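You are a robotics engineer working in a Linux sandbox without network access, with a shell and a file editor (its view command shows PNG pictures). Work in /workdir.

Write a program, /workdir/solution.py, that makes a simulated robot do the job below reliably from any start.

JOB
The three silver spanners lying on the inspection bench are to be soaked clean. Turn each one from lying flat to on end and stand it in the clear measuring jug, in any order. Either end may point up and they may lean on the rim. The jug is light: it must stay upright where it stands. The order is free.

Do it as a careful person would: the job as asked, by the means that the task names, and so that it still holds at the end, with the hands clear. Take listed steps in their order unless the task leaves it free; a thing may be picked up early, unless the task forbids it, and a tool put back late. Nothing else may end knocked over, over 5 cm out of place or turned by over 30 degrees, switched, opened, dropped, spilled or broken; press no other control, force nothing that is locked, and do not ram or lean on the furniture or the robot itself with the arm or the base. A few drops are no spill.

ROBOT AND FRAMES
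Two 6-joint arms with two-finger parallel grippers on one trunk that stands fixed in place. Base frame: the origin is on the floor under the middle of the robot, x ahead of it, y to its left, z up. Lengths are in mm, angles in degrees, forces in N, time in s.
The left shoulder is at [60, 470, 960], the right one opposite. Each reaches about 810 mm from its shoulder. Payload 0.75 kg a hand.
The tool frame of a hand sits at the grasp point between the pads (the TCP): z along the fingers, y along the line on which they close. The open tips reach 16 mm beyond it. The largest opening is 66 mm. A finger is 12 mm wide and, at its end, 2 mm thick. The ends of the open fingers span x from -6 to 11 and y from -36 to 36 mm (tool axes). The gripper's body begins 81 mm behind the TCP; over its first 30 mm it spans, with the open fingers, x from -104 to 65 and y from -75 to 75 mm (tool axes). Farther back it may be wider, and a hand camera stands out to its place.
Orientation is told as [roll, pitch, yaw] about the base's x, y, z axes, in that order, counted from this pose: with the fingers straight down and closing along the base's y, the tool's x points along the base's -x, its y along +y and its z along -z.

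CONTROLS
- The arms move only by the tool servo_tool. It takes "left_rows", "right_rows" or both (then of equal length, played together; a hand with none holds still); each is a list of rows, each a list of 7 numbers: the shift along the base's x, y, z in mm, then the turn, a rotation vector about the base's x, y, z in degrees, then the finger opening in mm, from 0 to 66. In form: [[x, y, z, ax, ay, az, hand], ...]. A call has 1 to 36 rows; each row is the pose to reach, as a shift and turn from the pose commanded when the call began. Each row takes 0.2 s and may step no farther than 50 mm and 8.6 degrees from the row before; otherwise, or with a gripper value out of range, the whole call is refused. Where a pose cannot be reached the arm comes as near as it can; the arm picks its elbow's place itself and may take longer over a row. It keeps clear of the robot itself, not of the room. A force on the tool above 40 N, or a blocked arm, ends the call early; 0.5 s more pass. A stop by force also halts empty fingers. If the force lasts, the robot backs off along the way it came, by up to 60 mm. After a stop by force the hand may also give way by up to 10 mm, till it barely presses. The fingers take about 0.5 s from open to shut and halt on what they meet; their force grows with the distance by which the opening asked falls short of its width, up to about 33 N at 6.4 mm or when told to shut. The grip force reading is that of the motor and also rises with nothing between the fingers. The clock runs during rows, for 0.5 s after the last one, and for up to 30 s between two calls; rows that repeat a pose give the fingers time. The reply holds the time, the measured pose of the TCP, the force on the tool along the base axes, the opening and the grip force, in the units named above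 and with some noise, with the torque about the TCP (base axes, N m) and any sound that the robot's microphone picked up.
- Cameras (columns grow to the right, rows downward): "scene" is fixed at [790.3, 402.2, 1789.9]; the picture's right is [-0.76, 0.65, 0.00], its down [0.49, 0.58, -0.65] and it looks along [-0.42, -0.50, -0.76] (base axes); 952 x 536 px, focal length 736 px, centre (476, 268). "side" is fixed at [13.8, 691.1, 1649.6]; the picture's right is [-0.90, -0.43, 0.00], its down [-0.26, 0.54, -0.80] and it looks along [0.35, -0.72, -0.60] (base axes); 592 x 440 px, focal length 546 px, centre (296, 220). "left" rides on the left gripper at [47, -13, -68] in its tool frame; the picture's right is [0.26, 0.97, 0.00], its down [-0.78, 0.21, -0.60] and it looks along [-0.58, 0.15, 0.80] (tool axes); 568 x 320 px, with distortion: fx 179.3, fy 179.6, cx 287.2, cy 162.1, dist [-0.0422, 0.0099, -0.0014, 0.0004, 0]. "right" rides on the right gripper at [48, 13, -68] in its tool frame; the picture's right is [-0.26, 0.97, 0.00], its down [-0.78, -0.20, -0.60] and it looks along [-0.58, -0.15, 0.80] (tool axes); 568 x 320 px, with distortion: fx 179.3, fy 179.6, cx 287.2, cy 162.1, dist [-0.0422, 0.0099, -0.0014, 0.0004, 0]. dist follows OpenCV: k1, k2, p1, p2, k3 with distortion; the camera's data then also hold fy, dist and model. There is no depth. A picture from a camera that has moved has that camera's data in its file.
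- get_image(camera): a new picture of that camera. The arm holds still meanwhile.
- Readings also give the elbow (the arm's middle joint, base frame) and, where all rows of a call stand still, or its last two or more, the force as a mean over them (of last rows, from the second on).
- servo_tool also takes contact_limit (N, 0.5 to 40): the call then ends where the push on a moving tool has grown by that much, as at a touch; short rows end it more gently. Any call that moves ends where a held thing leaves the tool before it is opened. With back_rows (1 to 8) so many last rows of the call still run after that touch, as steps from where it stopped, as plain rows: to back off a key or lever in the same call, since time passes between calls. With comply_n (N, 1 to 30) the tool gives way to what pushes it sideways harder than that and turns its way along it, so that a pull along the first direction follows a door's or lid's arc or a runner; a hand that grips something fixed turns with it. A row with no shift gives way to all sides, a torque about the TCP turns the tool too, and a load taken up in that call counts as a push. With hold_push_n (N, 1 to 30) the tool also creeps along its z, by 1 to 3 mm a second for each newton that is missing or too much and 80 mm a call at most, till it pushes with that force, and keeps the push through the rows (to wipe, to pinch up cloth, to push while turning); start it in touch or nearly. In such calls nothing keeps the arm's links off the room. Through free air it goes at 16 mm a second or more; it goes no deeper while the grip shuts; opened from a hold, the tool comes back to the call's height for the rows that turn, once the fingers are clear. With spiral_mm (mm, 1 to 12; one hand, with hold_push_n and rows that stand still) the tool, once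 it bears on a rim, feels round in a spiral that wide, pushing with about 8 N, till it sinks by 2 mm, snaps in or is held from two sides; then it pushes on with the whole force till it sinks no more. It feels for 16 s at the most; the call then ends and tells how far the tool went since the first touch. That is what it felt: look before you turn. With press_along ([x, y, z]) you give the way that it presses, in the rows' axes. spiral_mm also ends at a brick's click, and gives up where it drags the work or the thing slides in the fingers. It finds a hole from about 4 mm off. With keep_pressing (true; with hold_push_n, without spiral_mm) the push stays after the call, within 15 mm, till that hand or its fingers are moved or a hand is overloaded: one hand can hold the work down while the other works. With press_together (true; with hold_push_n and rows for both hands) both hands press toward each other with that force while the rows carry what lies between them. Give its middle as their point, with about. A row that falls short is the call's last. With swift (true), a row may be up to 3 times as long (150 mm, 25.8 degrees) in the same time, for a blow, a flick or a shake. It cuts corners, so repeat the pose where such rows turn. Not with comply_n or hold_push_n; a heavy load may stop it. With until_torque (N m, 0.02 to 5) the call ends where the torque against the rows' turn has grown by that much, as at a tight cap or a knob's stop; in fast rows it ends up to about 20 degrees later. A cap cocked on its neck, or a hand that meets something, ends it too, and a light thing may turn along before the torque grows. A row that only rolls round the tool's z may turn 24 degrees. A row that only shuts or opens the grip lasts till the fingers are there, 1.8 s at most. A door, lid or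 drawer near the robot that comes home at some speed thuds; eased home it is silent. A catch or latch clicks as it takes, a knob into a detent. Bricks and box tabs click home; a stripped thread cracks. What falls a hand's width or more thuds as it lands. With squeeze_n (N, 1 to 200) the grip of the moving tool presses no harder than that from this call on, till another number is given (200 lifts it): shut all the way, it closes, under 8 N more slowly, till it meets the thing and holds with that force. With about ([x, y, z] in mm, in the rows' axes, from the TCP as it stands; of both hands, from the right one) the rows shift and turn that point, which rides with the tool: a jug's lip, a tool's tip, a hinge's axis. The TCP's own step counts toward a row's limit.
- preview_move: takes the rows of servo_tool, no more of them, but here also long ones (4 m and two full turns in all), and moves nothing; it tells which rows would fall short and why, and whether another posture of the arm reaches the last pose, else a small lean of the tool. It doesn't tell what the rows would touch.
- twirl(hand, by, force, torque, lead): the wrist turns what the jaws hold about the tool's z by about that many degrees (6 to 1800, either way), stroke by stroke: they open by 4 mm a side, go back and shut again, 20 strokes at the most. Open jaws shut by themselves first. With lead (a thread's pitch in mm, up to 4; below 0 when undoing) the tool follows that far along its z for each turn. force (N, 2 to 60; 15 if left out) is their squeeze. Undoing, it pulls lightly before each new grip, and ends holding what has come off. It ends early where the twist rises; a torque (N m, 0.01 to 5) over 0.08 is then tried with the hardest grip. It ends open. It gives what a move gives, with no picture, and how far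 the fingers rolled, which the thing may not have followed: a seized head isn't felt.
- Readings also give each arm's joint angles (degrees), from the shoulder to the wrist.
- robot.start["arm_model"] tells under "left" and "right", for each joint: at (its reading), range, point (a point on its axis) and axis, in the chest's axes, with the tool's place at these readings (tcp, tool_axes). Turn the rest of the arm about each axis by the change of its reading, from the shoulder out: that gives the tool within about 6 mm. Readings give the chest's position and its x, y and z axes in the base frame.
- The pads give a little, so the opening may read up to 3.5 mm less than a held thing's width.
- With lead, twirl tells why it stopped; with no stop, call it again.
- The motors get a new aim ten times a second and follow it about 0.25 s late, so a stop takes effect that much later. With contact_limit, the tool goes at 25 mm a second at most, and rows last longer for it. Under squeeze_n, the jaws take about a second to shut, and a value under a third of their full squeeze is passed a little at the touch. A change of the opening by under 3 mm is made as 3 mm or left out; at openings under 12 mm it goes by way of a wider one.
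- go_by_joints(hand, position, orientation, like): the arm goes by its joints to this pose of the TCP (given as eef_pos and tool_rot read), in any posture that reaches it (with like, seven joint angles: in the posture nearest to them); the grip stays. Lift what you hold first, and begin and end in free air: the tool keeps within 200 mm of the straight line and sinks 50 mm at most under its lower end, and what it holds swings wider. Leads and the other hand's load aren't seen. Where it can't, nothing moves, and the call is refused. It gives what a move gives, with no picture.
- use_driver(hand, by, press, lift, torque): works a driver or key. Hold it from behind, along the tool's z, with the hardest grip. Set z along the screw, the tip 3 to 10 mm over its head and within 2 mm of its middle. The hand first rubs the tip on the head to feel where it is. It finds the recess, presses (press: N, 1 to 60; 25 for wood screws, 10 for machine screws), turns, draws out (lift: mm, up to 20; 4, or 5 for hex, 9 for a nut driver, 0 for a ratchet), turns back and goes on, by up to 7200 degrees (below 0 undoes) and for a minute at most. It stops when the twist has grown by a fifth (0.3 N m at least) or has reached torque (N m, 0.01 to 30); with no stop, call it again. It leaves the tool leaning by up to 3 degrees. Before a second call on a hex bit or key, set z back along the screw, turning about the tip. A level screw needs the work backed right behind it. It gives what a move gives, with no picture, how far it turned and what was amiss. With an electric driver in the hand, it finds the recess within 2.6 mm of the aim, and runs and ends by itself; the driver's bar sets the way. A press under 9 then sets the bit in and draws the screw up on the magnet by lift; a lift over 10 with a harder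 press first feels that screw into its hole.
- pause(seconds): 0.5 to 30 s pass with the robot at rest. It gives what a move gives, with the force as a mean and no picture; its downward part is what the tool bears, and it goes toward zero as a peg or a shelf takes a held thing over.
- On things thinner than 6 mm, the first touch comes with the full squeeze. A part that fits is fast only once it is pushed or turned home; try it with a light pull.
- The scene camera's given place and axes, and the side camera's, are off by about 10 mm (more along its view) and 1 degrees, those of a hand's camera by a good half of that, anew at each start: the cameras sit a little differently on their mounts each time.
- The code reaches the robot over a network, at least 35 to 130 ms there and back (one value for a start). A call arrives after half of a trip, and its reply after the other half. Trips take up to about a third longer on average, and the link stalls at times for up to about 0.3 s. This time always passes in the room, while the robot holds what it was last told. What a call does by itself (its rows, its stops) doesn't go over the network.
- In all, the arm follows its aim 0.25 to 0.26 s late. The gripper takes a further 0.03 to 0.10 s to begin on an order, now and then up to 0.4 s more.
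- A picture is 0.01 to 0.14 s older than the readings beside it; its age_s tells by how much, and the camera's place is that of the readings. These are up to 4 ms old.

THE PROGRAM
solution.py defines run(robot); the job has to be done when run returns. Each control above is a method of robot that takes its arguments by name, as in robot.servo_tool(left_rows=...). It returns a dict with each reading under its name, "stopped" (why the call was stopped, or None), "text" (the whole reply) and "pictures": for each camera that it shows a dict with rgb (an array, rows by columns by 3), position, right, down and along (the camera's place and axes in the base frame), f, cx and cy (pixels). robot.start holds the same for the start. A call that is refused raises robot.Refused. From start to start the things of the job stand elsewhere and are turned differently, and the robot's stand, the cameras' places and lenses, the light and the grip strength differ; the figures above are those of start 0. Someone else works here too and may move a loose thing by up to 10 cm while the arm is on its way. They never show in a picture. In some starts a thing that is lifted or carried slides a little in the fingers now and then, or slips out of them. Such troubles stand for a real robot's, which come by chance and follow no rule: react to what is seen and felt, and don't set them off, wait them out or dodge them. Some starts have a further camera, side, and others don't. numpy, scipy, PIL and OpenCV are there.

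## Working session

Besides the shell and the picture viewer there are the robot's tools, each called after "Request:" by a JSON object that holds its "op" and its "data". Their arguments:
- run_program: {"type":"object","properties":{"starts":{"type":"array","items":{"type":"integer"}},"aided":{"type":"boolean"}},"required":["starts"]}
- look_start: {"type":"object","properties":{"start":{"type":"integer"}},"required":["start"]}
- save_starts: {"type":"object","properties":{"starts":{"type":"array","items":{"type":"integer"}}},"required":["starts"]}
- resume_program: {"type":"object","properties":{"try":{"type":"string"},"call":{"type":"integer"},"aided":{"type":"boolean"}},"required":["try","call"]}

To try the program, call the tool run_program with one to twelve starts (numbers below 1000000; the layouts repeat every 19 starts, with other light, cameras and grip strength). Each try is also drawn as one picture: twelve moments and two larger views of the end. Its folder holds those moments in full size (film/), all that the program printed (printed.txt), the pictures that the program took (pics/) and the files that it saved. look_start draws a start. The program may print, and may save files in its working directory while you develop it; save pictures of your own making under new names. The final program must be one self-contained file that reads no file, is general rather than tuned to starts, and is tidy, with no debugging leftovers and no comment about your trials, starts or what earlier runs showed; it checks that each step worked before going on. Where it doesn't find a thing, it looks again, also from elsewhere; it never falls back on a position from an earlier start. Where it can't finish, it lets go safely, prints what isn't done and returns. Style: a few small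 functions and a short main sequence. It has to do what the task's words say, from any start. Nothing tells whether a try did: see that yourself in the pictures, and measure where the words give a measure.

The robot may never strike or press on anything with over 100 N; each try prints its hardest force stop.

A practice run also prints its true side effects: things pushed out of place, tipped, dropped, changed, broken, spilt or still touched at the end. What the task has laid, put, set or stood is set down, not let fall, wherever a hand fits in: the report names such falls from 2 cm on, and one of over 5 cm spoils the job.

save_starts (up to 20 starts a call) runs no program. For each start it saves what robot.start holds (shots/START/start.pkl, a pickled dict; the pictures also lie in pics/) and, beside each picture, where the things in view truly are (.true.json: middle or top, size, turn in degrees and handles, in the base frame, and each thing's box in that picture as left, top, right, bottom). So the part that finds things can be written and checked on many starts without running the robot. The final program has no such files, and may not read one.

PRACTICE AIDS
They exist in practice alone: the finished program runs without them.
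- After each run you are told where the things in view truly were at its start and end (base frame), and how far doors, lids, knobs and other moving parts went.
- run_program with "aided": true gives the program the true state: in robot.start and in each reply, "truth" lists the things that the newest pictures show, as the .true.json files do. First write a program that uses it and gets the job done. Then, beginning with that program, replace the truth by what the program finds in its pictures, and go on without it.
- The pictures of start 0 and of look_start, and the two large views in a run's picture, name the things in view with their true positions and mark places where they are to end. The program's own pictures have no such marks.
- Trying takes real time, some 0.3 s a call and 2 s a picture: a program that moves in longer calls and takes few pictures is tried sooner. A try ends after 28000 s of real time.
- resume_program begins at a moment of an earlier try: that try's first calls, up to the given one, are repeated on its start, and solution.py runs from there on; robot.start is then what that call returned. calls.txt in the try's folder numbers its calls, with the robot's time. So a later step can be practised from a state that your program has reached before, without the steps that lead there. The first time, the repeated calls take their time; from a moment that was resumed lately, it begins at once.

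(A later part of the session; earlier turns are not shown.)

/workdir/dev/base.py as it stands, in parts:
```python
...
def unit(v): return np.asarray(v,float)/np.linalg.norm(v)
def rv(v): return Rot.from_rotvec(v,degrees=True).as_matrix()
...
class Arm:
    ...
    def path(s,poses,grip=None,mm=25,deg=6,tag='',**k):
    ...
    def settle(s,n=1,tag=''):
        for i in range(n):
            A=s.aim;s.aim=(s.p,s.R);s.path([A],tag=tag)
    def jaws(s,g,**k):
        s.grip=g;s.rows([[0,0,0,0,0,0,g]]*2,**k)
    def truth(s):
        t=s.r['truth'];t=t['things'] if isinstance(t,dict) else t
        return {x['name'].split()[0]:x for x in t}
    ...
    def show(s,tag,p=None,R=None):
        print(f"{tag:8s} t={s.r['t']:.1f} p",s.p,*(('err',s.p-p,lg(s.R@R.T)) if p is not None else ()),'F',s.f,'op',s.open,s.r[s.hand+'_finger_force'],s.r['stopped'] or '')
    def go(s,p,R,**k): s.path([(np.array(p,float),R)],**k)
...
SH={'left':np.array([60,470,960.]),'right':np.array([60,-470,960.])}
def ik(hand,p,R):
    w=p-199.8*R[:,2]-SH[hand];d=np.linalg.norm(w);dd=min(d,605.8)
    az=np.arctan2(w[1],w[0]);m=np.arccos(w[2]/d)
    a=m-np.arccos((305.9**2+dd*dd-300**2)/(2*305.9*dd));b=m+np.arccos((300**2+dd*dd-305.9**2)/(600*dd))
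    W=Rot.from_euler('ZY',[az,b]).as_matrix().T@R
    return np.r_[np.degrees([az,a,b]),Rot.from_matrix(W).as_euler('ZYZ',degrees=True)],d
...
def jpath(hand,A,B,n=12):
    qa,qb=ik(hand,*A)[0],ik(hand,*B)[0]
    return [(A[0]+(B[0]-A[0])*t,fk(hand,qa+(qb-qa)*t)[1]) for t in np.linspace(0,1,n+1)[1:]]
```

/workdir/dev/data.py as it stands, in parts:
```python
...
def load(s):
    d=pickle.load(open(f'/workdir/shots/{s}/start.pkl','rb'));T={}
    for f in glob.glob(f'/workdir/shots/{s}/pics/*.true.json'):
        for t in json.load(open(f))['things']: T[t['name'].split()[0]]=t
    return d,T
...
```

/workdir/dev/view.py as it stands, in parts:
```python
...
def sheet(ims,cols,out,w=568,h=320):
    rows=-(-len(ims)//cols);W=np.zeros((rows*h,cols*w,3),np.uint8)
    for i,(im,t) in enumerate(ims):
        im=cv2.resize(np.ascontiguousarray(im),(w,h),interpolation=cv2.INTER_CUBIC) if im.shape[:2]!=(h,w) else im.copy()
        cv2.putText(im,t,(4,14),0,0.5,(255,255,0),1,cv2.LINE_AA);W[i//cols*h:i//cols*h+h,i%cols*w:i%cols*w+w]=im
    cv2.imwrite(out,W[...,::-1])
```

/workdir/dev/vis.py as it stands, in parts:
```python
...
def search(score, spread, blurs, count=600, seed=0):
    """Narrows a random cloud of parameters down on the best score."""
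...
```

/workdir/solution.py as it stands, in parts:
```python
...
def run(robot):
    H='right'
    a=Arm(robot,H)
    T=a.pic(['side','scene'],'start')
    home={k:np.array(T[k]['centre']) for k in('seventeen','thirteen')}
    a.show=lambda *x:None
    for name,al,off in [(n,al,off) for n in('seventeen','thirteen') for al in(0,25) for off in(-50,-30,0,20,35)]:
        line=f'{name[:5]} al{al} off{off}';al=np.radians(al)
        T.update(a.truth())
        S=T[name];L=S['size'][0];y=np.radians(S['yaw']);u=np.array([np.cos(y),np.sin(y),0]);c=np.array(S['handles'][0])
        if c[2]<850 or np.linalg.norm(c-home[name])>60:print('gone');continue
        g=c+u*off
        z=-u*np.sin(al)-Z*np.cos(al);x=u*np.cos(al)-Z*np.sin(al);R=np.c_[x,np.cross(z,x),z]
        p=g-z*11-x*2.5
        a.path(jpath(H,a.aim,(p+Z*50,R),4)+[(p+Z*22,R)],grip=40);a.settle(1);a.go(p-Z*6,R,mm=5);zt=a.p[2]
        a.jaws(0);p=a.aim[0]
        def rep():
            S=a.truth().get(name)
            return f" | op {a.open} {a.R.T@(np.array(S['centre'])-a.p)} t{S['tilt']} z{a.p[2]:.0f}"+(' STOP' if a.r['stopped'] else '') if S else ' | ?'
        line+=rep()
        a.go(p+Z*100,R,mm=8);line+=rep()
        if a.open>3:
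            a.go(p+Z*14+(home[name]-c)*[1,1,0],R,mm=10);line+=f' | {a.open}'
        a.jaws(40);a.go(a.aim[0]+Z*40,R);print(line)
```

View /tmp/m0.png

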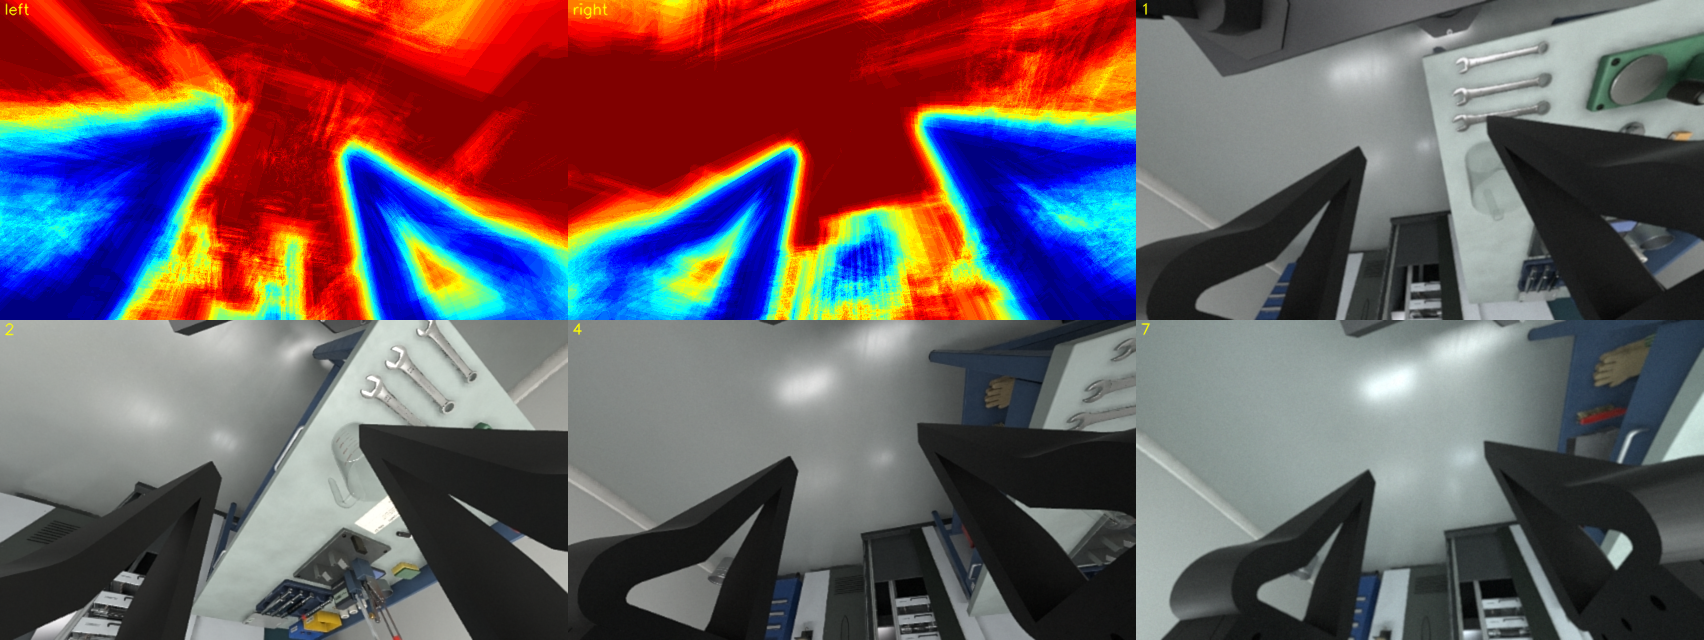

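```bash
cd /workdir; cat > dev/e4.py <<'E'
import sys,builtins
OUT=open('out.txt','w')
def print(*a): builtins.print(*a,file=OUT,flush=True)
def run(robot):
    H='right'
    a=Arm(robot,H)
    T=a.pic(['side','scene'],'start')
    def fine(p,R,**k):
        a.aim=(a.p,a.R);a.go(p,R,**k)
    def pic(c,tag):
        T.update(a.pic(c,tag))
        for k in ('thirteen','seventeen','nineteen','measuring'):
            S=T[k]
            if S['centre'][2]>868 and (k==name or tag in('open','out2')):print('      ',tag,k[:5],S['centre'],S['yaw'],S['tilt'],S['foot_top_z'],a.R.T@(S['centre']-a.p) if k==name else '')
    for name,off,al,be,ps,foot,top in(('thirteen',33,35,0,0,(8,5),(44,5)),('seventeen',30,45,0,0,(-5,0),(8,-35)),('nineteen',30,45,6,12,(-24,15),(-24,-15))):
        J=T['measuring'];jy=np.radians(J['yaw']);J=np.array(J['centre'])-15*np.array([np.cos(jy),np.sin(jy),0]);J[2]=860
        rad=rv([0,0,-15])@unit((J-SH[H])*[1,1,0]);lat=np.cross(Z,rad)
        for k in range(3):
            S=T[name];L=S['size'][0];c=np.array(S['handles'][0]);Q=rv([0,0,S['yaw']])
            G=rv([0,al,0])@rv([180,0,0]);g=np.array([off,0,-5])-G@[7,0,16]
            R=Q@rv([0,0,-ps])@rv([be,0,0])@G;p=c+Q@[off,0,-5]-R@[7,0,16]
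            a.path(jpath(H,a.aim,(p-R[:,2]*60+Z*120,R)),grip=40,tag='high');pic(['right'],'high')
            a.go(p-R[:,2]*40+Z*30,R);a.settle(tag='pre');pic(['right','scene'],'pre')
            if np.linalg.norm(np.array(T[name]['handles'][0])-c)>5:continue
            fine(p+Z*16,R,tag='low',mm=10);pic(['right'],'low')
            for i in range(14):
                z=a.p[2];a.go(a.aim[0]-Z*3,R,tag='step')
                if z-a.p[2]<1 and i>1:break
            a.jaws(0);a.show('shut');pic(['right'],'shut')
            a.go(a.aim[0]-R[:,2]*40+Z*40,R,tag='lift',mm=10);pic(['right'],'lift')
            if a.open>5:a.go(a.aim[0]+Z*100,R,tag='lift2',mm=15)
            if a.open>5:break
            a.go(a.aim[0]+Z*80,R);pic(['scene'],'lost')
        def at(f,h,t):
            up=unit(rad*(t[0]-f[0])+lat*(t[1]-f[1])+Z*141);face=unit(-rad+up*(rad@up));Q=np.c_[up,np.cross(face,up),face]
            return J+rad*f[0]+lat*f[1]+Z*h+up*L/2+Q@g,Q@G
        def fix():
            return np.clip(a.p+a.R@G.T@-g-np.array(T[name]['centre']),-20,20)
        e=(foot[0]-55,top[1]*.6+foot[1]*.4)
        A=at((foot[0]-70,foot[1]),190,(e[0]-70,e[1]));print(ik(H,*A))
        a.path(jpath(H,a.aim,A),tag='short',mm=15);pic(['right','scene','side'],'short')
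        A=at(foot,180,e);print(ik(H,*A));fine(A[0]+fix(),A[1],tag='over',mm=10);a.settle();pic(['right','scene','side'],'over')
        A=at(foot,100,np.add(e,top)/2);print(ik(H,*A));fine(A[0]+fix(),A[1],tag='mid',mm=10);pic(['right','scene','side'],'mid')
        A=at(foot,30,np.array(e)*.15+np.array(top)*.85);fine(A[0]+fix(),A[1],tag='in',mm=8);pic(['right','scene','side'],'in')
        A=at(foot,5,top);print(ik(H,*A));fine(A[0]+fix(),A[1],tag='set',mm=5);pic(['right','scene','side'],'set')
        a.jaws(a.open+14);a.show('open');pic(['right','scene'],'open')
        a.go(a.aim[0]-a.R[:,2]*50,a.aim[1],tag='out',mm=8);pic(['right'],'out')
        a.go(a.aim[0]+Z*50-rad*40,a.aim[1],grip=66,tag='out');pic(['right','scene','side'],'out2')
E
cat dev/base.py dev/e4.py > solution.py
```

```text
(no output)
```

Request:
{"op": "run_program", "data": {"starts": [9,1,12], "aided": true}}

```text
start 9: the program ran to its end; ended at 129 s after 151 calls; force stops 0; side effects: none; picture: runs/007_start9/film.png
truly, at the start (base frame, mm): nineteen millimetre spanner middle [390.0, -50.0, 865.0], turned -90.0 degrees; measuring jug middle [515.0, -90.0, 932.0], turned 0.0 degrees; seventeen millimetre spanner middle [330.0, -50.0, 865.0], turned -90.0 degrees; thirteen millimetre spanner middle [270.0, -50.0, 864.0], turned -90.0 degrees; press lever middle [402.0, 256.0, 1180.0], turned to -0.0 degrees (shut 0.0, open 100.0); oil can middle [360.0, 500.0, 953.0], turned -15.0 degrees; press ram middle [360.0, 200.0, 1052.0], slid to -0.0 (shut 0.0, open 60.0); oil pad tin middle [535.0, 510.0, 870.0], turned -90.0 degrees; rubber stamp middle [550.0, 380.0, 899.0], turned -10.0 degrees; degreaser spray bottle trigger middle [680.0, 551.0, 1040.0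], turned to -0.0 degrees (shut 0.0, open 20.0); steel end plug middle [495.0, 265.0, 871.0], turned 50.0 degrees
truly, at the end (base frame, mm): nineteen millimetre spanner middle [498.0, -122.0, 962.0], turned -53.0 degrees; measuring jug middle [518.0, -95.0, 932.0], turned -7.0 degrees; seventeen millimetre spanner middle [515.0, -103.0, 951.0], turned -43.0 degrees; thirteen millimetre spanner middle [524.0, -95.0, 946.0], turned -28.0 degrees; press lever middle [402.0, 256.0, 1180.0], turned to -0.0 degrees (shut 0.0, open 100.0); oil can middle [360.0, 500.0, 953.0], turned -15.0 degrees; press ram middle [360.0, 200.0, 1052.0], slid to -0.0 (shut 0.0, open 60.0); steel end plug middle [500.0, 120.0, 871.0], turned -90.0 degrees; oil pad tin middle [535.0, 510.0, 870.0], turned -90.0 degrees; rubber stamp middle [550.0, 380.0, 899.0], turned -10.0 degrees; degreaser spray bottle trigger middle [680.0, 551.0, 1040.0], turned to -0.0 degrees (shut 0.0, open 20.0); steel end plug middle [510.0, 190.0, 871.0], turned -20.0 degrees; steel end plug middle [495.0, 265.0, 871.0], turned 50.0 degrees
truly, parts that move: press lever turns from 0 (shut) to 100 (open) degrees: -0 at the start, -0 to -0 on the way, -0 at the end; press ram slides from 0 (shut) to 60 (open) mm: -0 at the start, -0 to -0 on the way, -0 at the end; degreaser spray bottle trigger turns from 0 (shut) to 20 (open) degrees: -0 at the start, -0 to -0 on the way, -0 at the end

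start 1: the program ran to its end; ended at 178 s after 206 calls; force stops 0; side effects: none; picture: runs/007_start1/film.png
truly, at the start (base frame, mm): nineteen millimetre spanner middle [390.0, 0.0, 865.0], turned -90.0 degrees; measuring jug middle [515.0, -40.0, 932.0], turned 0.0 degrees; seventeen millimetre spanner middle [330.0, 0.0, 865.0], turned -90.0 degrees; thirteen millimetre spanner middle [270.0, 0.0, 864.0], turned -90.0 degrees; press lever middle [402.0, 306.0, 1180.0], turned to -0.0 degrees (shut 0.0, open 100.0); press ram middle [360.0, 250.0, 1052.0], slid to -0.0 (shut 0.0, open 60.0); oil can middle [360.0, 550.0, 953.0], turned -15.0 degrees; rubber stamp middle [550.0, 430.0, 899.0], turned -10.0 degrees; steel end plug middle [495.0, 315.0, 871.0], turned 50.0 degrees; oil pad tin middle [535.0, 560.0, 870.0], turned -90.0 degrees; degreaser spray bottle trigger middle [680.0, 601.0, 1040.0], turned to -0.0 degrees (shut 0.0, open 20.0); steel end plug middle [510.0, 240.0, 871.0], turned -20.0 degrees
truly, at the end (base frame, mm): nineteen millimetre spanner middle [442.0, -77.0, 865.0], turned -82.0 degrees; measuring jug middle [514.0, -68.0, 932.0], turned -18.0 degrees; seventeen millimetre spanner middle [502.0, -79.0, 951.0], turned -106.0 degrees; thirteen millimetre spanner middle [263.0, -75.0, 864.0], turned -88.0 degrees; press lever middle [402.0, 306.0, 1180.0], turned to -0.0 degrees (shut 0.0, open 100.0); press ram middle [360.0, 250.0, 1052.0], slid to -0.0 (shut 0.0, open 60.0); oil can middle [360.0, 550.0, 953.0], turned -15.0 degrees; rubber stamp middle [550.0, 430.0, 899.0], turned -10.0 degrees; steel end plug middle [500.0, 170.0, 871.0], turned -90.0 degrees; steel end plug middle [495.0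, 315.0, 871.0], turned 50.0 degrees; oil pad tin middle [535.0, 560.0, 870.0], turned -90.0 degrees; degreaser spray bottle trigger middle [680.0, 601.0, 1040.0], turned to -0.0 degrees (shut 0.0, open 20.0); steel end plug middle [510.0, 240.0, 871.0], turned -20.0 degrees
truly, parts that move: press lever turns from 0 (shut) to 100 (open) degrees: -0 at the start, -0 to -0 on the way, -0 at the end; press ram slides from 0 (shut) to 60 (open) mm: -0 at the start, -0 to -0 on the way, -0 at the end; degreaser spray bottle trigger turns from 0 (shut) to 20 (open) degrees: -0 at the start, -0 to -0 on the way, -0 at the end; toggle clamp bar turns from -3 (shut) to 100 (open) degrees: 81.1 at the start, 81.1 to 81.1 on the way, 81.1 at the end; toggle clamp link turns from -170 (shut) to 15 (open) degrees: -116.5 at the start, -116.5 to -116.5 on the way, -116.5 at the end

start 12: the program ran to its end; ended at 169 s after 186 calls; force stops 1, the hardest at 40 N; side effects: none; picture: runs/007_start12/film.png
truly, at the start (base frame, mm): nineteen millimetre spanner middle [440.0, -50.0, 865.0], turned -90.0 degrees; measuring jug middle [565.0, -90.0, 932.0], turned 0.0 degrees; seventeen millimetre spanner middle [380.0, -50.0, 865.0], turned -90.0 degrees; thirteen millimetre spanner middle [320.0, -50.0, 864.0], turned -90.0 degrees; press lever middle [452.0, 256.0, 1180.0], turned to -0.0 degrees (shut 0.0, open 100.0); oil can middle [410.0, 500.0, 953.0], turned -15.0 degrees; press ram middle [410.0, 200.0, 1052.0], slid to -0.0 (shut 0.0, open 60.0); oil pad tin middle [585.0, 510.0, 870.0], turned -90.0 degrees; rubber stamp middle [600.0, 380.0, 899.0], turned -10.0 degrees
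truly, at the end (base frame, mm): nineteen millimetre spanner middle [457.0, -159.0, 864.0], turned -113.0 degrees; measuring jug middle [565.0, -108.0, 932.0], turned -5.0 degrees; seventeen millimetre spanner middle [558.0, -136.0, 961.0], turned -67.0 degrees; thirteen millimetre spanner middle [582.0, -97.0, 948.0], turned 16.0 degrees; press lever middle [452.0, 256.0, 1180.0], turned to -0.0 degrees (shut 0.0, open 100.0); oil can middle [410.0, 500.0, 953.0], turned -15.0 degrees; press ram middle [410.0, 200.0, 1052.0], slid to -0.0 (shut 0.0, open 60.0); steel end plug middle [550.0, 120.0, 871.0], turned -90.0 degrees; steel end plug middle [560.0, 190.0, 871.0], turned -20.0 degrees; oil pad tin middle [585.0, 510.0, 870.0], turned -90.0 degrees; rubber stamp middle [600.0, 380.0, 899.0], turned -10.0 degrees; route card middle [685.0, 165.0, 860.0], turned -4.0 degrees; jaw drawer middle [678.0, -7.0, 723.0], slid to 0.0 (shut 0.0, open 380.0)
truly, parts that move: press lever turns from 0 (shut) to 100 (open) degrees: -0 at the start, -0 to -0 on the way, -0 at the end; press ram slides from 0 (shut) to 60 (open) mm: -0 at the start, -0 to -0 on the way, -0 at the end; jaw drawer slides from 0 (shut) to 380 (open) mm: 0 at the start, 0 to 0 on the way, 0 at the end
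```

```bash
cd /workdir; for s in 9 1 12; do echo == $s; grep -E "^ +(lift2|short|mid|set|out2)|^shut|stopped" runs/007_start$s/out.txt | grep -vE "(lift2|short) measu" | sed -E 's/ +/ /g; s/\.0//g; s/err.*op/op/; s/; the comm.*//' | cut -c1-120; done
```

```text
== 9
shut t=16 p [268.6 -86.5 874.9] F [ 1.4 -1.3 8.2] op 13.9 31.1 
 short thirt [426, -131, 1111] -158 108 [1026, 1196] [-23.8 15. 36.9]
 mid thirt [493, -81, 1043] -136 92 [955, 1130] [-24.4 10.9 36.4]
 set thirt [523, -71, 949] 22 74 [864, 1035] [-24.9 5.8 35.1]
 out2 thirt [527, -70, 948] 21 71 [863, 1033] [-19.6 6.6 136. ]
 out2 measu [515, -90, 932] 0 0 [860, 1005] 
shut t=60.5 p [329.3 -86.6 872.1] F [-3.6 -4.1 6.2] op 18.4 31.2 
 short seven [415, -153, 1122] -131 107 [1022, 1222] [-17.2 10.1 37.6]
 mid seven [487, -111, 1058] -96 97 [955, 1161] [-16.3 6.9 36.9]
 set seven [514, -108, 975] -48 86 [872, 1077] [-15.3 3.5 35. ]
 out2 thirt [522, -90, 946] -15 90 [859, 1034] 
 out2 seven [511, -102, 951] -36 56 [864, 1037] [-21.9 8. 149.7]
 out2 measu [514, -95, 932] -2 0 [860, 1005] 
shut t=103.2 p [387.8 -85.3 873.4] F [-2.2 0.1 7.7] op 20.7 31 
 short ninet [390, -153, 1128] -133 106 [1021, 1236] [-19. 10. 38.2]
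 mid ninet [460, -113, 1067] -106 98 [957, 1177] [-18.5 8.3 39.3]
 set ninet [478, -110, 980] -60 88 [869, 1090] [-17. 5.2 36.5]
 out2 thirt [524, -95, 946] -28 90 [859, 1033] 
 out2 seven [515, -103, 951] -43 56 [864, 1037] 
 out2 ninet [498, -122, 962] -53 109 [857, 1067] [-13.5 30.5 150.1]
 out2 measu [518, -95, 932] -7 0 [860, 1005] 
== 1
shut t=15.9 p [268.5 -36. 877.1] F [ 1.7 0.4 10.2] op 14 32.8 
 t=19.2 p [264. -62.7 928.3] opped in row 1 (right hand): the held thing left the tool
shut t=32.5 p [264.1 -70.7 876.9] F [ 3.4 0. 11.6] op 13.7 33.3 
lift t=34.8 p [259.5 -93.1 910.1] opped in row 7 (right hand): the held thing left the tool
shut t=48 p [264.2 -84. 882.4] F [ 5. 2.9 10.9] op 0 26.3 
 out2 measu [498, -53, 932] -3 0 [860, 1005] 
shut t=92.3 p [328.8 -37.9 875. ] F [-1.9 -4. 6.9] op 18.4 33 
lift t=95.3 p [326.8 -65.5 924.1] opped in row 8 (right hand): the held thing left the tool
shut t=110.8 p [328. -76.6 874.6] F [-2.2 -2.3 7.6] op 18.7 32.9 
 short seven [404, -117, 1122] -136 112 [1024, 1219] [-16.5 7.1 41.3]
 mid seven [470, -76, 1057] -109 101 [955, 1159] [-17.2 5.2 39.8]
 set seven [499, -70, 975] -59 90 [872, 1077] [-16.1 2.5 38.2]
 out2 seven [485, -93, 961] -115 98 [859, 1064] [-33.5 24.8 126.1]
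 out2 measu [510, -68, 932] -18 0 [860, 1005] 
shut t=151.5 p [382.9 -38.5 878.3] F [-3.7 -4.2 5.7] op 20.9 32.6 
short t=158.3 p [ 373.7 -74.1 1045.2] opped in row 6 (right hand): the held thing left the tool
 out2 seven [502, -79, 951] -106 124 [863, 1039] 
 out2 measu [514, -68, 932] -18 0 [860, 1005] 
== 12
shut t=16.1 p [317.3 -83.6 877.6] F [ 2.3 2.5 -2.2] op 16.8 0 stopped in row 1 (right hand): the force on the tool passe
 short thirt [461, -109, 1124] -163 107 [1038, 1209] [-21.4 -2. 30.1]
 mid thirt [550, -84, 1047] -175 94 [959, 1135] [-20.5 -1.6 31.2]
 set thirt [575, -74, 950] 28 76 [864, 1036] [-19.7 -2. 31.4]
 out2 thirt [580, -72, 949] 28 72 [864, 1034] [-14.6 -3.2 133.6]
 out2 measu [565, -90, 932] 0 0 [860, 1005] 
shut t=60.5 p [375.3 -87.6 877.4] F [-9.7 -7.6 7.6] op 18.7 27.2 
 short seven [454, -138, 1123] -137 107 [1024, 1223] [-19.1 -1.4 35.5]
 mid seven [538, -114, 1058] -104 98 [956, 1161] [-17.7 -1.4 36.2]
 set seven [563, -110, 972] -47 85 [869, 1075] [-17. -1.2 36.5]
 out2 thirt [582, -97, 948] 16 72 [863, 1033] 
 out2 seven [558, -136, 961] -67 90 [858, 1063] [-26.5 28. 126.9]
 out2 measu [565, -108, 932] -5 0 [860, 1005] 
shut t=102.1 p [433.6 -87. 878.9] F [-3.5 -4.3 6.5] op 21.4 26.6 
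lift2 t=106.6 p [ 423.6 -113.5 978.1] opped in row 4 (right hand): the held thing left the tool
shut t=120.8 p [ 433.9 -135. 879.7] F [-2.9 -3.1 6.9] op 21.4 26.9 
lift2 t=125.1 p [ 418. -158.8 968.8] opped in row 3 (right hand): the held thing left the tool
shut t=139.2 p [ 424.9 -178.2 879.9] F [-4.2 -3.4 4.7] op 21.1 27.1 
lift t=141.2 p [ 416.2 -187.6 895.9] opped in row 4 (right hand): the held thing left the tool
 out2 thirt [582, -97, 948] 16 72 [863, 1033] 
 out2 seven [558, -136, 961] -67 90 [858, 1063] 
 out2 measu [565, -108, 932] -5 0 [860, 1005] 
```

```bash
cd /workdir; for s in 1 12; do echo == $s; awk '/^low/{printf "\nlow "} /^step|^low/{gsub(/[][]/," "); for(i=1;i<=NF;i++){if($i=="p")z=$(i+3); if($i=="F")f=$(i+3)}; printf "%.1f(%.0f) ",z-860,f}' runs/007_start$s/out.txt; echo; grep -E "^ +open" runs/007_start$s/out.txt | sed -E 's/ +/ /g; s/\.0//g' | sed -n 3,5p; done
python3 - <<'E'
import pickle,sys,numpy as np
sys.path.insert(0,'dev');from view import *
L=pickle.load(open('runs/007_start9/log.pkl','rb'))
ims=[];n=0
for i,e in enumerate(L):
    if e['tag']=='high':n+=1
    if e['cam']=='right' and (n==1 and e['tag'] in('pre','lift','short','over','mid','set') or n==3 and e['tag'] in('pre','lift','short','over','mid','out2')):ims.append((e['pic']['rgb'],f"{i} {e['tag']}"))
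sheet(ims,3,'/tmp/m0.png')
E
```

```text
== 1

low 27.3(4) 24.9(4) 23.2(6) 21.1(6) 19.4(6) 16.9(9) 16.8(12) 
low 26.6(3) 24.5(4) 23.0(5) 21.0(6) 18.1(6) 16.8(9) 16.5(13) 
low 28.7(5) 26.0(6) 24.3(7) 22.6(7) 22.1(11) 
low 25.5(2) 23.4(3) 21.4(5) 19.6(5) 17.2(5) 15.1(5) 14.9(8) 
low 25.8(4) 23.6(3) 22.2(4) 19.6(5) 17.6(5) 15.4(5) 15.0(10) 
low 26.7(5) 23.9(5) 22.2(5) 19.0(6) 18.3(6) 
 open measu [503, -54, 934] -1 3 [857, 1011] 
 open seven [503, -84, 953] -107 127 [869, 1037] 
 open measu [515, -72, 935] -19 4 [856, 1014] 
== 12

low 28.5(3) 26.3(4) 24.0(6) 21.5(4) 19.5(7) 18.1(9) 18.4(13) 
low 27.9(3) 25.9(4) 22.7(3) 20.5(4) 18.9(5) 17.8(6) 17.8(11) 
low 26.1(4) 23.6(4) 22.4(4) 19.9(6) 19.8(7) 
low 27.0(2) 25.2(5) 23.9(4) 21.0(5) 20.5(7) 
low 27.3(5) 24.6(5) 22.4(4) 21.4(4) 21.0(8) 
 open thirt [583, -79, 951] 15 73 [865, 1037] 
 open seven [565, -112, 964] -46 84 [862, 1067] [-22.3 3.8 42.5]
 open measu [567, -94, 934] 1 3 [857, 1012] 
```

View /tmp/m0.png

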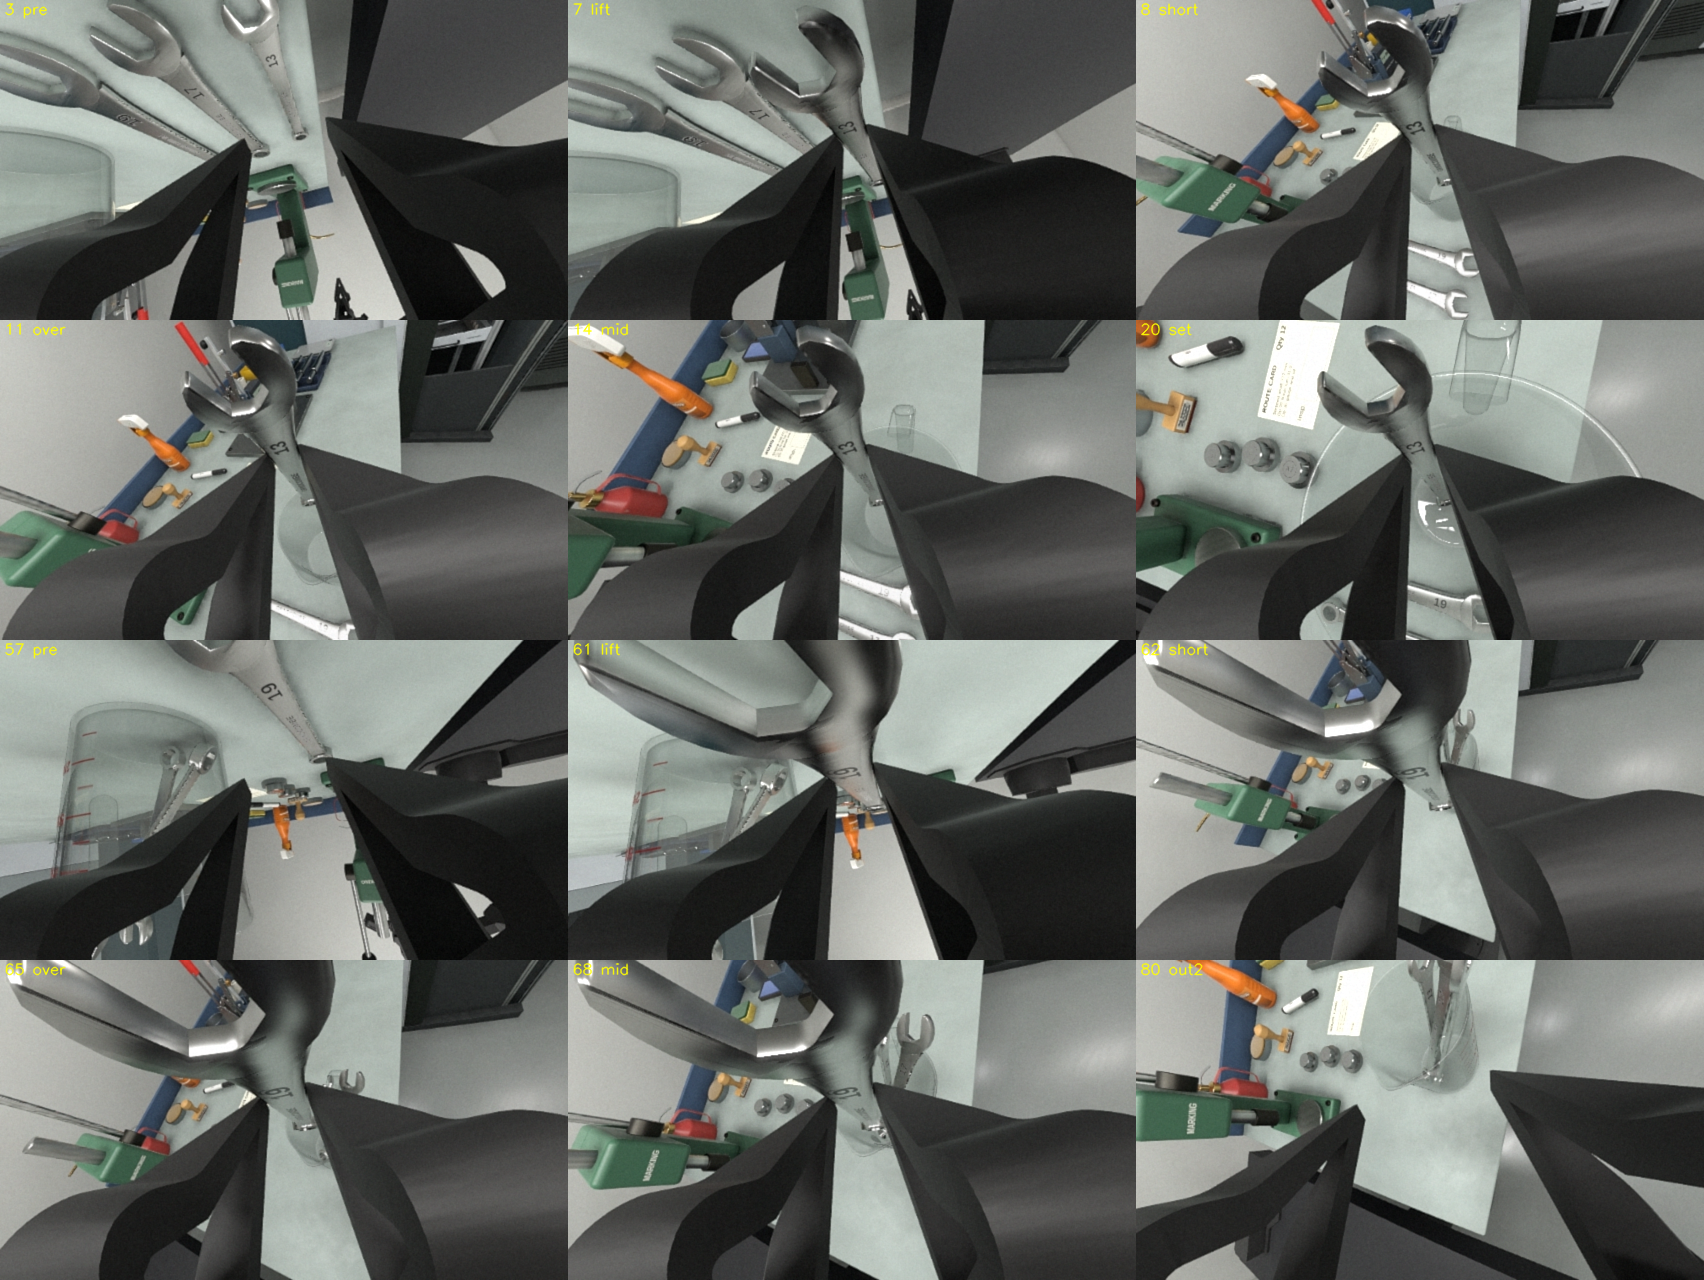

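```bash
cd /workdir; cat > dev/e5.py <<'E'
import sys,builtins
OUT=open('out.txt','w')
def print(*a): builtins.print(*a,file=OUT,flush=True)
def run(robot):
    H='right'
    a=Arm(robot,H)
    T=a.pic(['side','scene'],'start')
    home={k:np.array(T[k]['centre']) for k in('seventeen','thirteen')}
    a.show=lambda *x:None
    C=[(n,al,off) for n in('seventeen','thirteen') for al in(0,12,25,45) for off in(-50,0,20,38)]
    np.random.default_rng(1).shuffle(C)
    for name,al,off in C:
        line=f'{name[:5]} al{al:02d} off{off:+03d}'
        T.update(a.truth())
        S=T[name];c=np.array(S['handles'][0]);Q=rv([0,0,S['yaw']])
        if c[2]<850 or np.linalg.norm(c-home[name])>80:print('gone');continue
        R=Q@rv([0,al,0])@rv([180,0,0]);p=c+Q@[off,0,-5]-R@[7 if al else 2.5,0,16]
        a.path(jpath(H,a.aim,(p+Z*50,R),4)+[(p+Z*28,R)],grip=36);a.aim=(a.p,a.R);a.go(p+Z*8,R,mm=6)
        zs=[a.p[2]]
        for i in range(14):
            a.go(a.aim[0]-Z*3,R);zs.append(a.p[2])
            if i>0 and zs[-3]-zs[-1]<1.6:break
        a.go(a.aim[0]+Z*5,R);w=(17 if name[0]=='s' else 13)+off*.04
        a.jaws(w+7);line+=' STOP1' if a.r['stopped'] else ''
        a.go(a.aim[0]-Z*7,R);a.jaws(0)
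        if a.r['stopped']:line+=' STOP2';a.jaws(0)
        p=a.aim[0]
        def rep():
            S=a.truth().get(name)
            return f" | op {a.open} t{S['tilt']} z{a.p[2]-860:.1f}"+(' OUT' if a.r['stopped'] else '') if S else ' | ?'
        line+=f' touch {zs[-1]-860:.1f}'+rep()
        a.go(p+Z*140,R,mm=10);line+=rep()
        if a.open>3:
            Rn=rv([0,0,(-S['yaw'])%180-90])@R
            a.go(p+Z*14+(home[name]-c)*[1,1,0],Rn,mm=12);line+=f' | {a.open}'
        a.jaws(36);a.go(a.aim[0]+Z*40,R);print(line)
E
cat dev/base.py dev/e5.py > solution.py
```

```text
(no output)
```

Request:
{"op": "run_program", "data": {"starts": [9,1,12,11], "aided": true}}

```text
start 9: the program ran to its end; ended at 626 s after 488 calls; force stops 0; side effects: none; picture: runs/008_start9/film.png
truly, at the start (base frame, mm): nineteen millimetre spanner middle [390.0, -50.0, 865.0], turned -90.0 degrees; measuring jug middle [515.0, -90.0, 932.0], turned 0.0 degrees; seventeen millimetre spanner middle [330.0, -50.0, 865.0], turned -90.0 degrees; thirteen millimetre spanner middle [270.0, -50.0, 864.0], turned -90.0 degrees; press lever middle [402.0, 256.0, 1180.0], turned to -0.0 degrees (shut 0.0, open 100.0); oil can middle [360.0, 500.0, 953.0], turned -15.0 degrees; press ram middle [360.0, 200.0, 1052.0], slid to -0.0 (shut 0.0, open 60.0); oil pad tin middle [535.0, 510.0, 870.0], turned -90.0 degrees; rubber stamp middle [550.0, 380.0, 899.0], turned -10.0 degrees; degreaser spray bottle trigger middle [680.0, 551.0, 1040.0], turned to -0.0 degrees (shut 0.0, open 20.0); steel end plug middle [495.0, 265.0, 871.0], turned 50.0 degrees
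truly, at the end (base frame, mm): nineteen millimetre spanner middle [390.0, -50.0, 865.0], turned -90.0 degrees; measuring jug middle [515.0, -90.0, 932.0], turned 0.0 degrees; seventeen millimetre spanner middle [335.0, -52.0, 865.0], turned -92.0 degrees; thirteen millimetre spanner middle [275.0, -50.0, 864.0], turned -90.0 degrees; press lever middle [402.0, 256.0, 1180.0], turned to -0.0 degrees (shut 0.0, open 100.0); oil can middle [360.0, 500.0, 953.0], turned -15.0 degrees; press ram middle [360.0, 200.0, 1052.0], slid to -0.0 (shut 0.0, open 60.0); steel end plug middle [500.0, 120.0, 871.0], turned -90.0 degrees; steel end plug middle [510.0, 190.0, 871.0], turned -20.0 degrees; oil pad tin middle [535.0, 510.0, 870.0], turned -90.0 degrees; rubber stamp middle [550.0, 380.0, 899.0], turned -10.0 degrees; degreaser spray bottle trigger middle [680.0, 551.0, 1040.0], turned to -0.0 degrees (shut 0.0, open 20.0); steel end plug middle [495.0, 265.0, 871.0], turned 50.0 degrees
truly, parts that move: press lever turns from 0 (shut) to 100 (open) degrees: -0 at the start, -0 to -0 on the way, -0 at the end; press ram slides from 0 (shut) to 60 (open) mm: -0 at the start, -0 to -0 on the way, -0 at the end; degreaser spray bottle trigger turns from 0 (shut) to 20 (open) degrees: -0 at the start, -0 to -0 on the way, -0 at the end

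start 1: the program ran to its end; ended at 623 s after 481 calls; force stops 1, the hardest at 43 N; side effects: none; picture: runs/008_start1/film.png
truly, at the start (base frame, mm): nineteen millimetre spanner middle [390.0, 0.0, 865.0], turned -90.0 degrees; measuring jug middle [515.0, -40.0, 932.0], turned 0.0 degrees; seventeen millimetre spanner middle [330.0, 0.0, 865.0], turned -90.0 degrees; thirteen millimetre spanner middle [270.0, 0.0, 864.0], turned -90.0 degrees; press lever middle [402.0, 306.0, 1180.0], turned to -0.0 degrees (shut 0.0, open 100.0); press ram middle [360.0, 250.0, 1052.0], slid to -0.0 (shut 0.0, open 60.0); oil can middle [360.0, 550.0, 953.0], turned -15.0 degrees; rubber stamp middle [550.0, 430.0, 899.0], turned -10.0 degrees; steel end plug middle [495.0, 315.0, 871.0], turned 50.0 degrees; oil pad tin middle [535.0, 560.0, 870.0], turned -90.0 degrees; degreaser spray bottle trigger middle [680.0, 601.0, 1040.0], turned to -0.0 degrees (shut 0.0, open 20.0); steel end plug middle [510.0, 240.0, 871.0], turned -20.0 degrees
truly, at the end (base frame, mm): nineteen millimetre spanner middle [393.0, 0.0, 865.0], turned -88.0 degrees; measuring jug middle [515.0, -40.0, 932.0], turned 0.0 degrees; seventeen millimetre spanner middle [338.0, -2.0, 865.0], turned -88.0 degrees; thirteen millimetre spanner middle [274.0, -3.0, 864.0], turned -88.0 degrees; press lever middle [402.0, 306.0, 1180.0], turned to -0.0 degrees (shut 0.0, open 100.0); press ram middle [360.0, 250.0, 1052.0], slid to -0.0 (shut 0.0, open 60.0); oil can middle [360.0, 550.0, 953.0], turned -15.0 degrees; steel end plug middle [500.0, 170.0, 871.0], turned -90.0 degrees; steel end plug middle [510.0, 240.0, 871.0], turned -20.0 degrees; rubber stamp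 middle [550.0, 430.0, 899.0], turned -10.0 degrees; steel end plug middle [495.0, 315.0, 871.0], turned 50.0 degrees; oil pad tin middle [535.0, 560.0, 870.0], turned -90.0 degrees; degreaser spray bottle trigger middle [680.0, 601.0, 1040.0], turned to -0.0 degrees (shut 0.0, open 20.0)
truly, parts that move: press lever turns from 0 (shut) to 100 (open) degrees: -0 at the start, -0 to -0 on the way, -0 at the end; press ram slides from 0 (shut) to 60 (open) mm: -0 at the start, -0 to -0 on the way, -0 at the end; degreaser spray bottle trigger turns from 0 (shut) to 20 (open) degrees: -0 at the start, -0 to -0 on the way, -0 at the end

start 12: the program ran to its end; ended at 655 s after 479 calls; force stops 4, the hardest at 40 N; side effects: none; picture: runs/008_start12/film.png
truly, at the start (base frame, mm): nineteen millimetre spanner middle [440.0, -50.0, 865.0], turned -90.0 degrees; measuring jug middle [565.0, -90.0, 932.0], turned 0.0 degrees; seventeen millimetre spanner middle [380.0, -50.0, 865.0], turned -90.0 degrees; thirteen millimetre spanner middle [320.0, -50.0, 864.0], turned -90.0 degrees; press lever middle [452.0, 256.0, 1180.0], turned to -0.0 degrees (shut 0.0, open 100.0); oil can middle [410.0, 500.0, 953.0], turned -15.0 degrees; press ram middle [410.0, 200.0, 1052.0], slid to -0.0 (shut 0.0, open 60.0); oil pad tin middle [585.0, 510.0, 870.0], turned -90.0 degrees; rubber stamp middle [600.0, 380.0, 899.0], turned -10.0 degrees
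truly, at the end (base frame, mm): nineteen millimetre spanner middle [440.0, -50.0, 865.0], turned -90.0 degrees; measuring jug middle [565.0, -90.0, 932.0], turned 0.0 degrees; seventeen millimetre spanner middle [382.0, -51.0, 865.0], turned -87.0 degrees; thirteen millimetre spanner middle [328.0, -52.0, 864.0], turned -89.0 degrees; press lever middle [452.0, 256.0, 1180.0], turned to -0.0 degrees (shut 0.0, open 100.0); oil can middle [410.0, 500.0, 953.0], turned -15.0 degrees; steel end plug middle [550.0, 120.0, 871.0], turned -90.0 degrees; press ram middle [410.0, 200.0, 1052.0], slid to -0.0 (shut 0.0, open 60.0); steel end plug middle [560.0, 190.0, 871.0], turned -20.0 degrees; jaw drawer middle [678.0, -7.0, 723.0], slid to 0.0 (shut 0.0, open 380.0); steel end plug middle [545.0, 265.0, 871.0], turned 50.0 degrees; oil pad tin middle [585.0, 510.0, 870.0], turned -90.0 degrees; rubber stamp middle [600.0, 380.0, 899.0], turned -10.0 degrees
truly, parts that move: press lever turns from 0 (shut) to 100 (open) degrees: -0 at the start, -0 to -0 on the way, -0 at the end; press ram slides from 0 (shut) to 60 (open) mm: -0 at the start, -0 to -0 on the way, -0 at the end; jaw drawer slides from 0 (shut) to 380 (open) mm: 0 at the start, 0 to 0 on the way, 0 at the end

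start 11: the program ran to its end; ended at 619 s after 440 calls; force stops 4, the hardest at 44 N; side effects: none; picture: runs/008_start11/film.png
truly, at the start (base frame, mm): nineteen millimetre spanner middle [390.0, 0.0, 865.0], turned -90.0 degrees; measuring jug middle [515.0, -40.0, 932.0], turned 0.0 degrees; seventeen millimetre spanner middle [330.0, 0.0, 865.0], turned -90.0 degrees; thirteen millimetre spanner middle [270.0, 0.0, 864.0], turned -90.0 degrees; press lever middle [402.0, 306.0, 1180.0], turned to -0.0 degrees (shut 0.0, open 100.0); press ram middle [360.0, 250.0, 1052.0], slid to -0.0 (shut 0.0, open 60.0); oil can middle [360.0, 550.0, 953.0], turned -15.0 degrees; rubber stamp middle [550.0, 430.0, 899.0], turned -10.0 degrees; steel end plug middle [495.0, 315.0, 871.0], turned 50.0 degrees; oil pad tin middle [535.0, 560.0, 870.0], turned -90.0 degrees; degreaser spray bottle trigger middle [680.0, 601.0, 1040.0], turned to -0.0 degrees (shut 0.0, open 20.0); steel end plug middle [510.0, 240.0, 871.0], turned -20.0 degrees
truly, at the end (base frame, mm): nineteen millimetre spanner middle [390.0, 0.0, 865.0], turned -90.0 degrees; measuring jug middle [515.0, -40.0, 932.0], turned 0.0 degrees; seventeen millimetre spanner middle [332.0, -2.0, 865.0], turned -90.0 degrees; thirteen millimetre spanner middle [274.0, 3.0, 864.0], turned -89.0 degrees; press lever middle [402.0, 306.0, 1180.0], turned to -0.0 degrees (shut 0.0, open 100.0); press ram middle [360.0, 250.0, 1052.0], slid to -0.0 (shut 0.0, open 60.0); oil can middle [360.0, 550.0, 953.0], turned -15.0 degrees; steel end plug middle [500.0, 170.0, 871.0], turned -90.0 degrees; steel end plug middle [510.0, 240.0, 871.0], turned -20.0 degrees; rubber stamp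 middle [550.0, 430.0, 899.0], turned -10.0 degrees; steel end plug middle [495.0, 315.0, 871.0], turned 50.0 degrees; oil pad tin middle [535.0, 560.0, 870.0], turned -90.0 degrees; degreaser spray bottle trigger middle [680.0, 601.0, 1040.0], turned to -0.0 degrees (shut 0.0, open 20.0)
truly, parts that move: press lever turns from 0 (shut) to 100 (open) degrees: -0 at the start, -0 to -0 on the way, -0 at the end; press ram slides from 0 (shut) to 60 (open) mm: -0 at the start, -0 to -0 on the way, -0 at the end; degreaser spray bottle trigger turns from 0 (shut) to 20 (open) degrees: -0 at the start, -0 to -0 on the way, -0 at the end
```

```bash
cd /workdir; python3 - <<'E'
import re
D={}
for s in (9,1,12,11):
    for i,l in enumerate(open(f'runs/008_start{s}/out.txt')):
        if 'gone' in l: continue
        k=l[:17];m=re.findall(r'op ([\d.]+) t(\d+) z([\d.-]+)',l)
        if len(m)<2: r='?'
        else:
            dz=float(m[0][2])-float(re.search(r'touch ([\d.]+)',l)[1])
            r=f"#{i:02d} {dz:+.1f} "+('MISS' if float(m[0][0])<3 else f'OUT@{float(m[1][2]):.0f}' if float(m[1][0])<3 else 'late' if l.strip().endswith(' 0.0') else 't'+m[1][1])+('*' if 'STOP' in l else '')
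        D.setdefault(k,{})[s]=r
for k in sorted(D):print(k,'  '.join(f"{D[k].get(s,'-'):18s}" for s in (9,1,12,11)))
E
```

```text
seven al00 off+00 #03 -0.5 t2         #03 -0.1 t2         #03 +0.0 t1         #03 +0.3 t1       
seven al00 off+20 #15 -0.1 t2         #15 -0.1 t3         #15 +0.1 t2         #15 -0.1 t1       
seven al00 off+38 #04 -2.4 t5         #04 +0.0 t3         #04 +0.3 t10        #04 +0.4 t0       
seven al00 off-50 #22 -0.4 t0         #22 -0.3 t2         #22 +0.1 t1         #22 +0.0 t0       
seven al12 off+00 #20 -0.4 t2         #20 +0.2 t1         #20 -0.2 t2         #20 -0.1 t0       
seven al12 off+20 #29 -0.2 t2         #29 +0.3 t4         #29 -0.1 t2         #29 -0.4 t2       
seven al12 off+38 #02 -0.3 t4         #02 -0.1 t3         #02 +0.4 t3*        #02 +0.1 t2*      
seven al12 off-50 #19 -0.4 t2         #19 -0.2 t1         #19 +0.0 t1*        #19 +0.0 t0       
seven al25 off+00 #23 -2.1 MISS       #23 -3.4 MISS       #23 +0.1 t2         #23 -0.9 MISS     
seven al25 off+20 #18 -0.4 t3         #18 +0.0 t2         #18 -0.1 t1         #18 -0.4 t2       
seven al25 off+38 #06 -0.2 t5         #06 +0.2 t2         #06 +0.0 t2         #06 -0.2 t2       
seven al25 off-50 #21 -0.6 t3         #21 +0.0 t3         #21 +0.1 t2         #21 -0.2 t3       
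seven al45 off+00 #27 -0.5 t2         #27 +0.0 OUT@99     #27 -0.5 t1         #27 -0.2 t1       
seven al45 off+20 #24 -0.4 t3         #24 +0.1 t2         #24 -0.5 t2         #24 -0.7 t2       
seven al45 off+38 #14 -0.9 t3         #14 -0.2 OUT@88     #14 -0.5 t1         #14 -0.4 t2       
seven al45 off-50 #17 -0.6 t3         #17 -0.3 t2         #17 -0.2 t1         #17 -0.3 t2       
thirt al00 off+00 #07 -0.4 t3         #07 +0.0 t3         #07 +0.2 t2         #07 +0.1 t2       
thirt al00 off+20 #25 -0.1 t3         #25 -0.2 t6         #25 +0.1 t2         #25 +0.1 t2       
thirt al00 off+38 #30 -0.1 t3         #30 +0.0 t3         #30 +0.1 t2         #30 -0.1 t2       
thirt al00 off-50 #10 -0.6 t2         #10 +0.1 t1         #10 -0.2 t1         #10 +0.0 t0       
thirt al12 off+00 #09 -0.3 t3         #09 -0.3 t2         #09 -0.2 t2         #09 -0.2 t2       
thirt al12 off+20 #26 -0.2 t3         #26 -2.6 t2         #26 +0.1 t1*        #26 -0.3 t1       
thirt al12 off+38 #08 -2.8 MISS       #08 -3.0 OUT@122    #08 -0.3 t2         #08 -0.3 MISS     
thirt al12 off-50 #12 -0.5 t3         #12 +0.1 OUT@90     #12 -0.2 t25        #12 +0.1 t1       
thirt al25 off+00 #16 -0.3 MISS       #16 -2.0 MISS       #16 -0.6 t1*        #16 -0.3 t1       
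thirt al25 off+20 #00 -0.6 t2         #00 -0.1 t2         #00 -0.3 t2         #00 -5.5 MISS     
thirt al25 off+38 #28 -0.4 t2         #28 -0.1 t1         #28 -0.5 t1         #28 -0.3 t1       
thirt al25 off-50 #13 -2.9 MISS       #13 +0.0 t2         #13 -1.3 MISS       #13 -1.8 t1       
thirt al45 off+00 #05 -0.5 t3         #05 -0.3 t2         #05 -0.6 t1         #05 -0.6 t1       
thirt al45 off+20 #11 -0.7 t5         #11 +0.0 t3         #11 -0.6 t1         #11 -0.4 t1*      
thirt al45 off+38 #31 -0.7 t2         #31 -0.2 t5         #31 -0.5 t1         #31 -0.3 t1*      
thirt al45 off-50 #01 -0.7 t2         #01 -0.2 t2         #01 -0.7 t1         #01 -0.5 t1       
```

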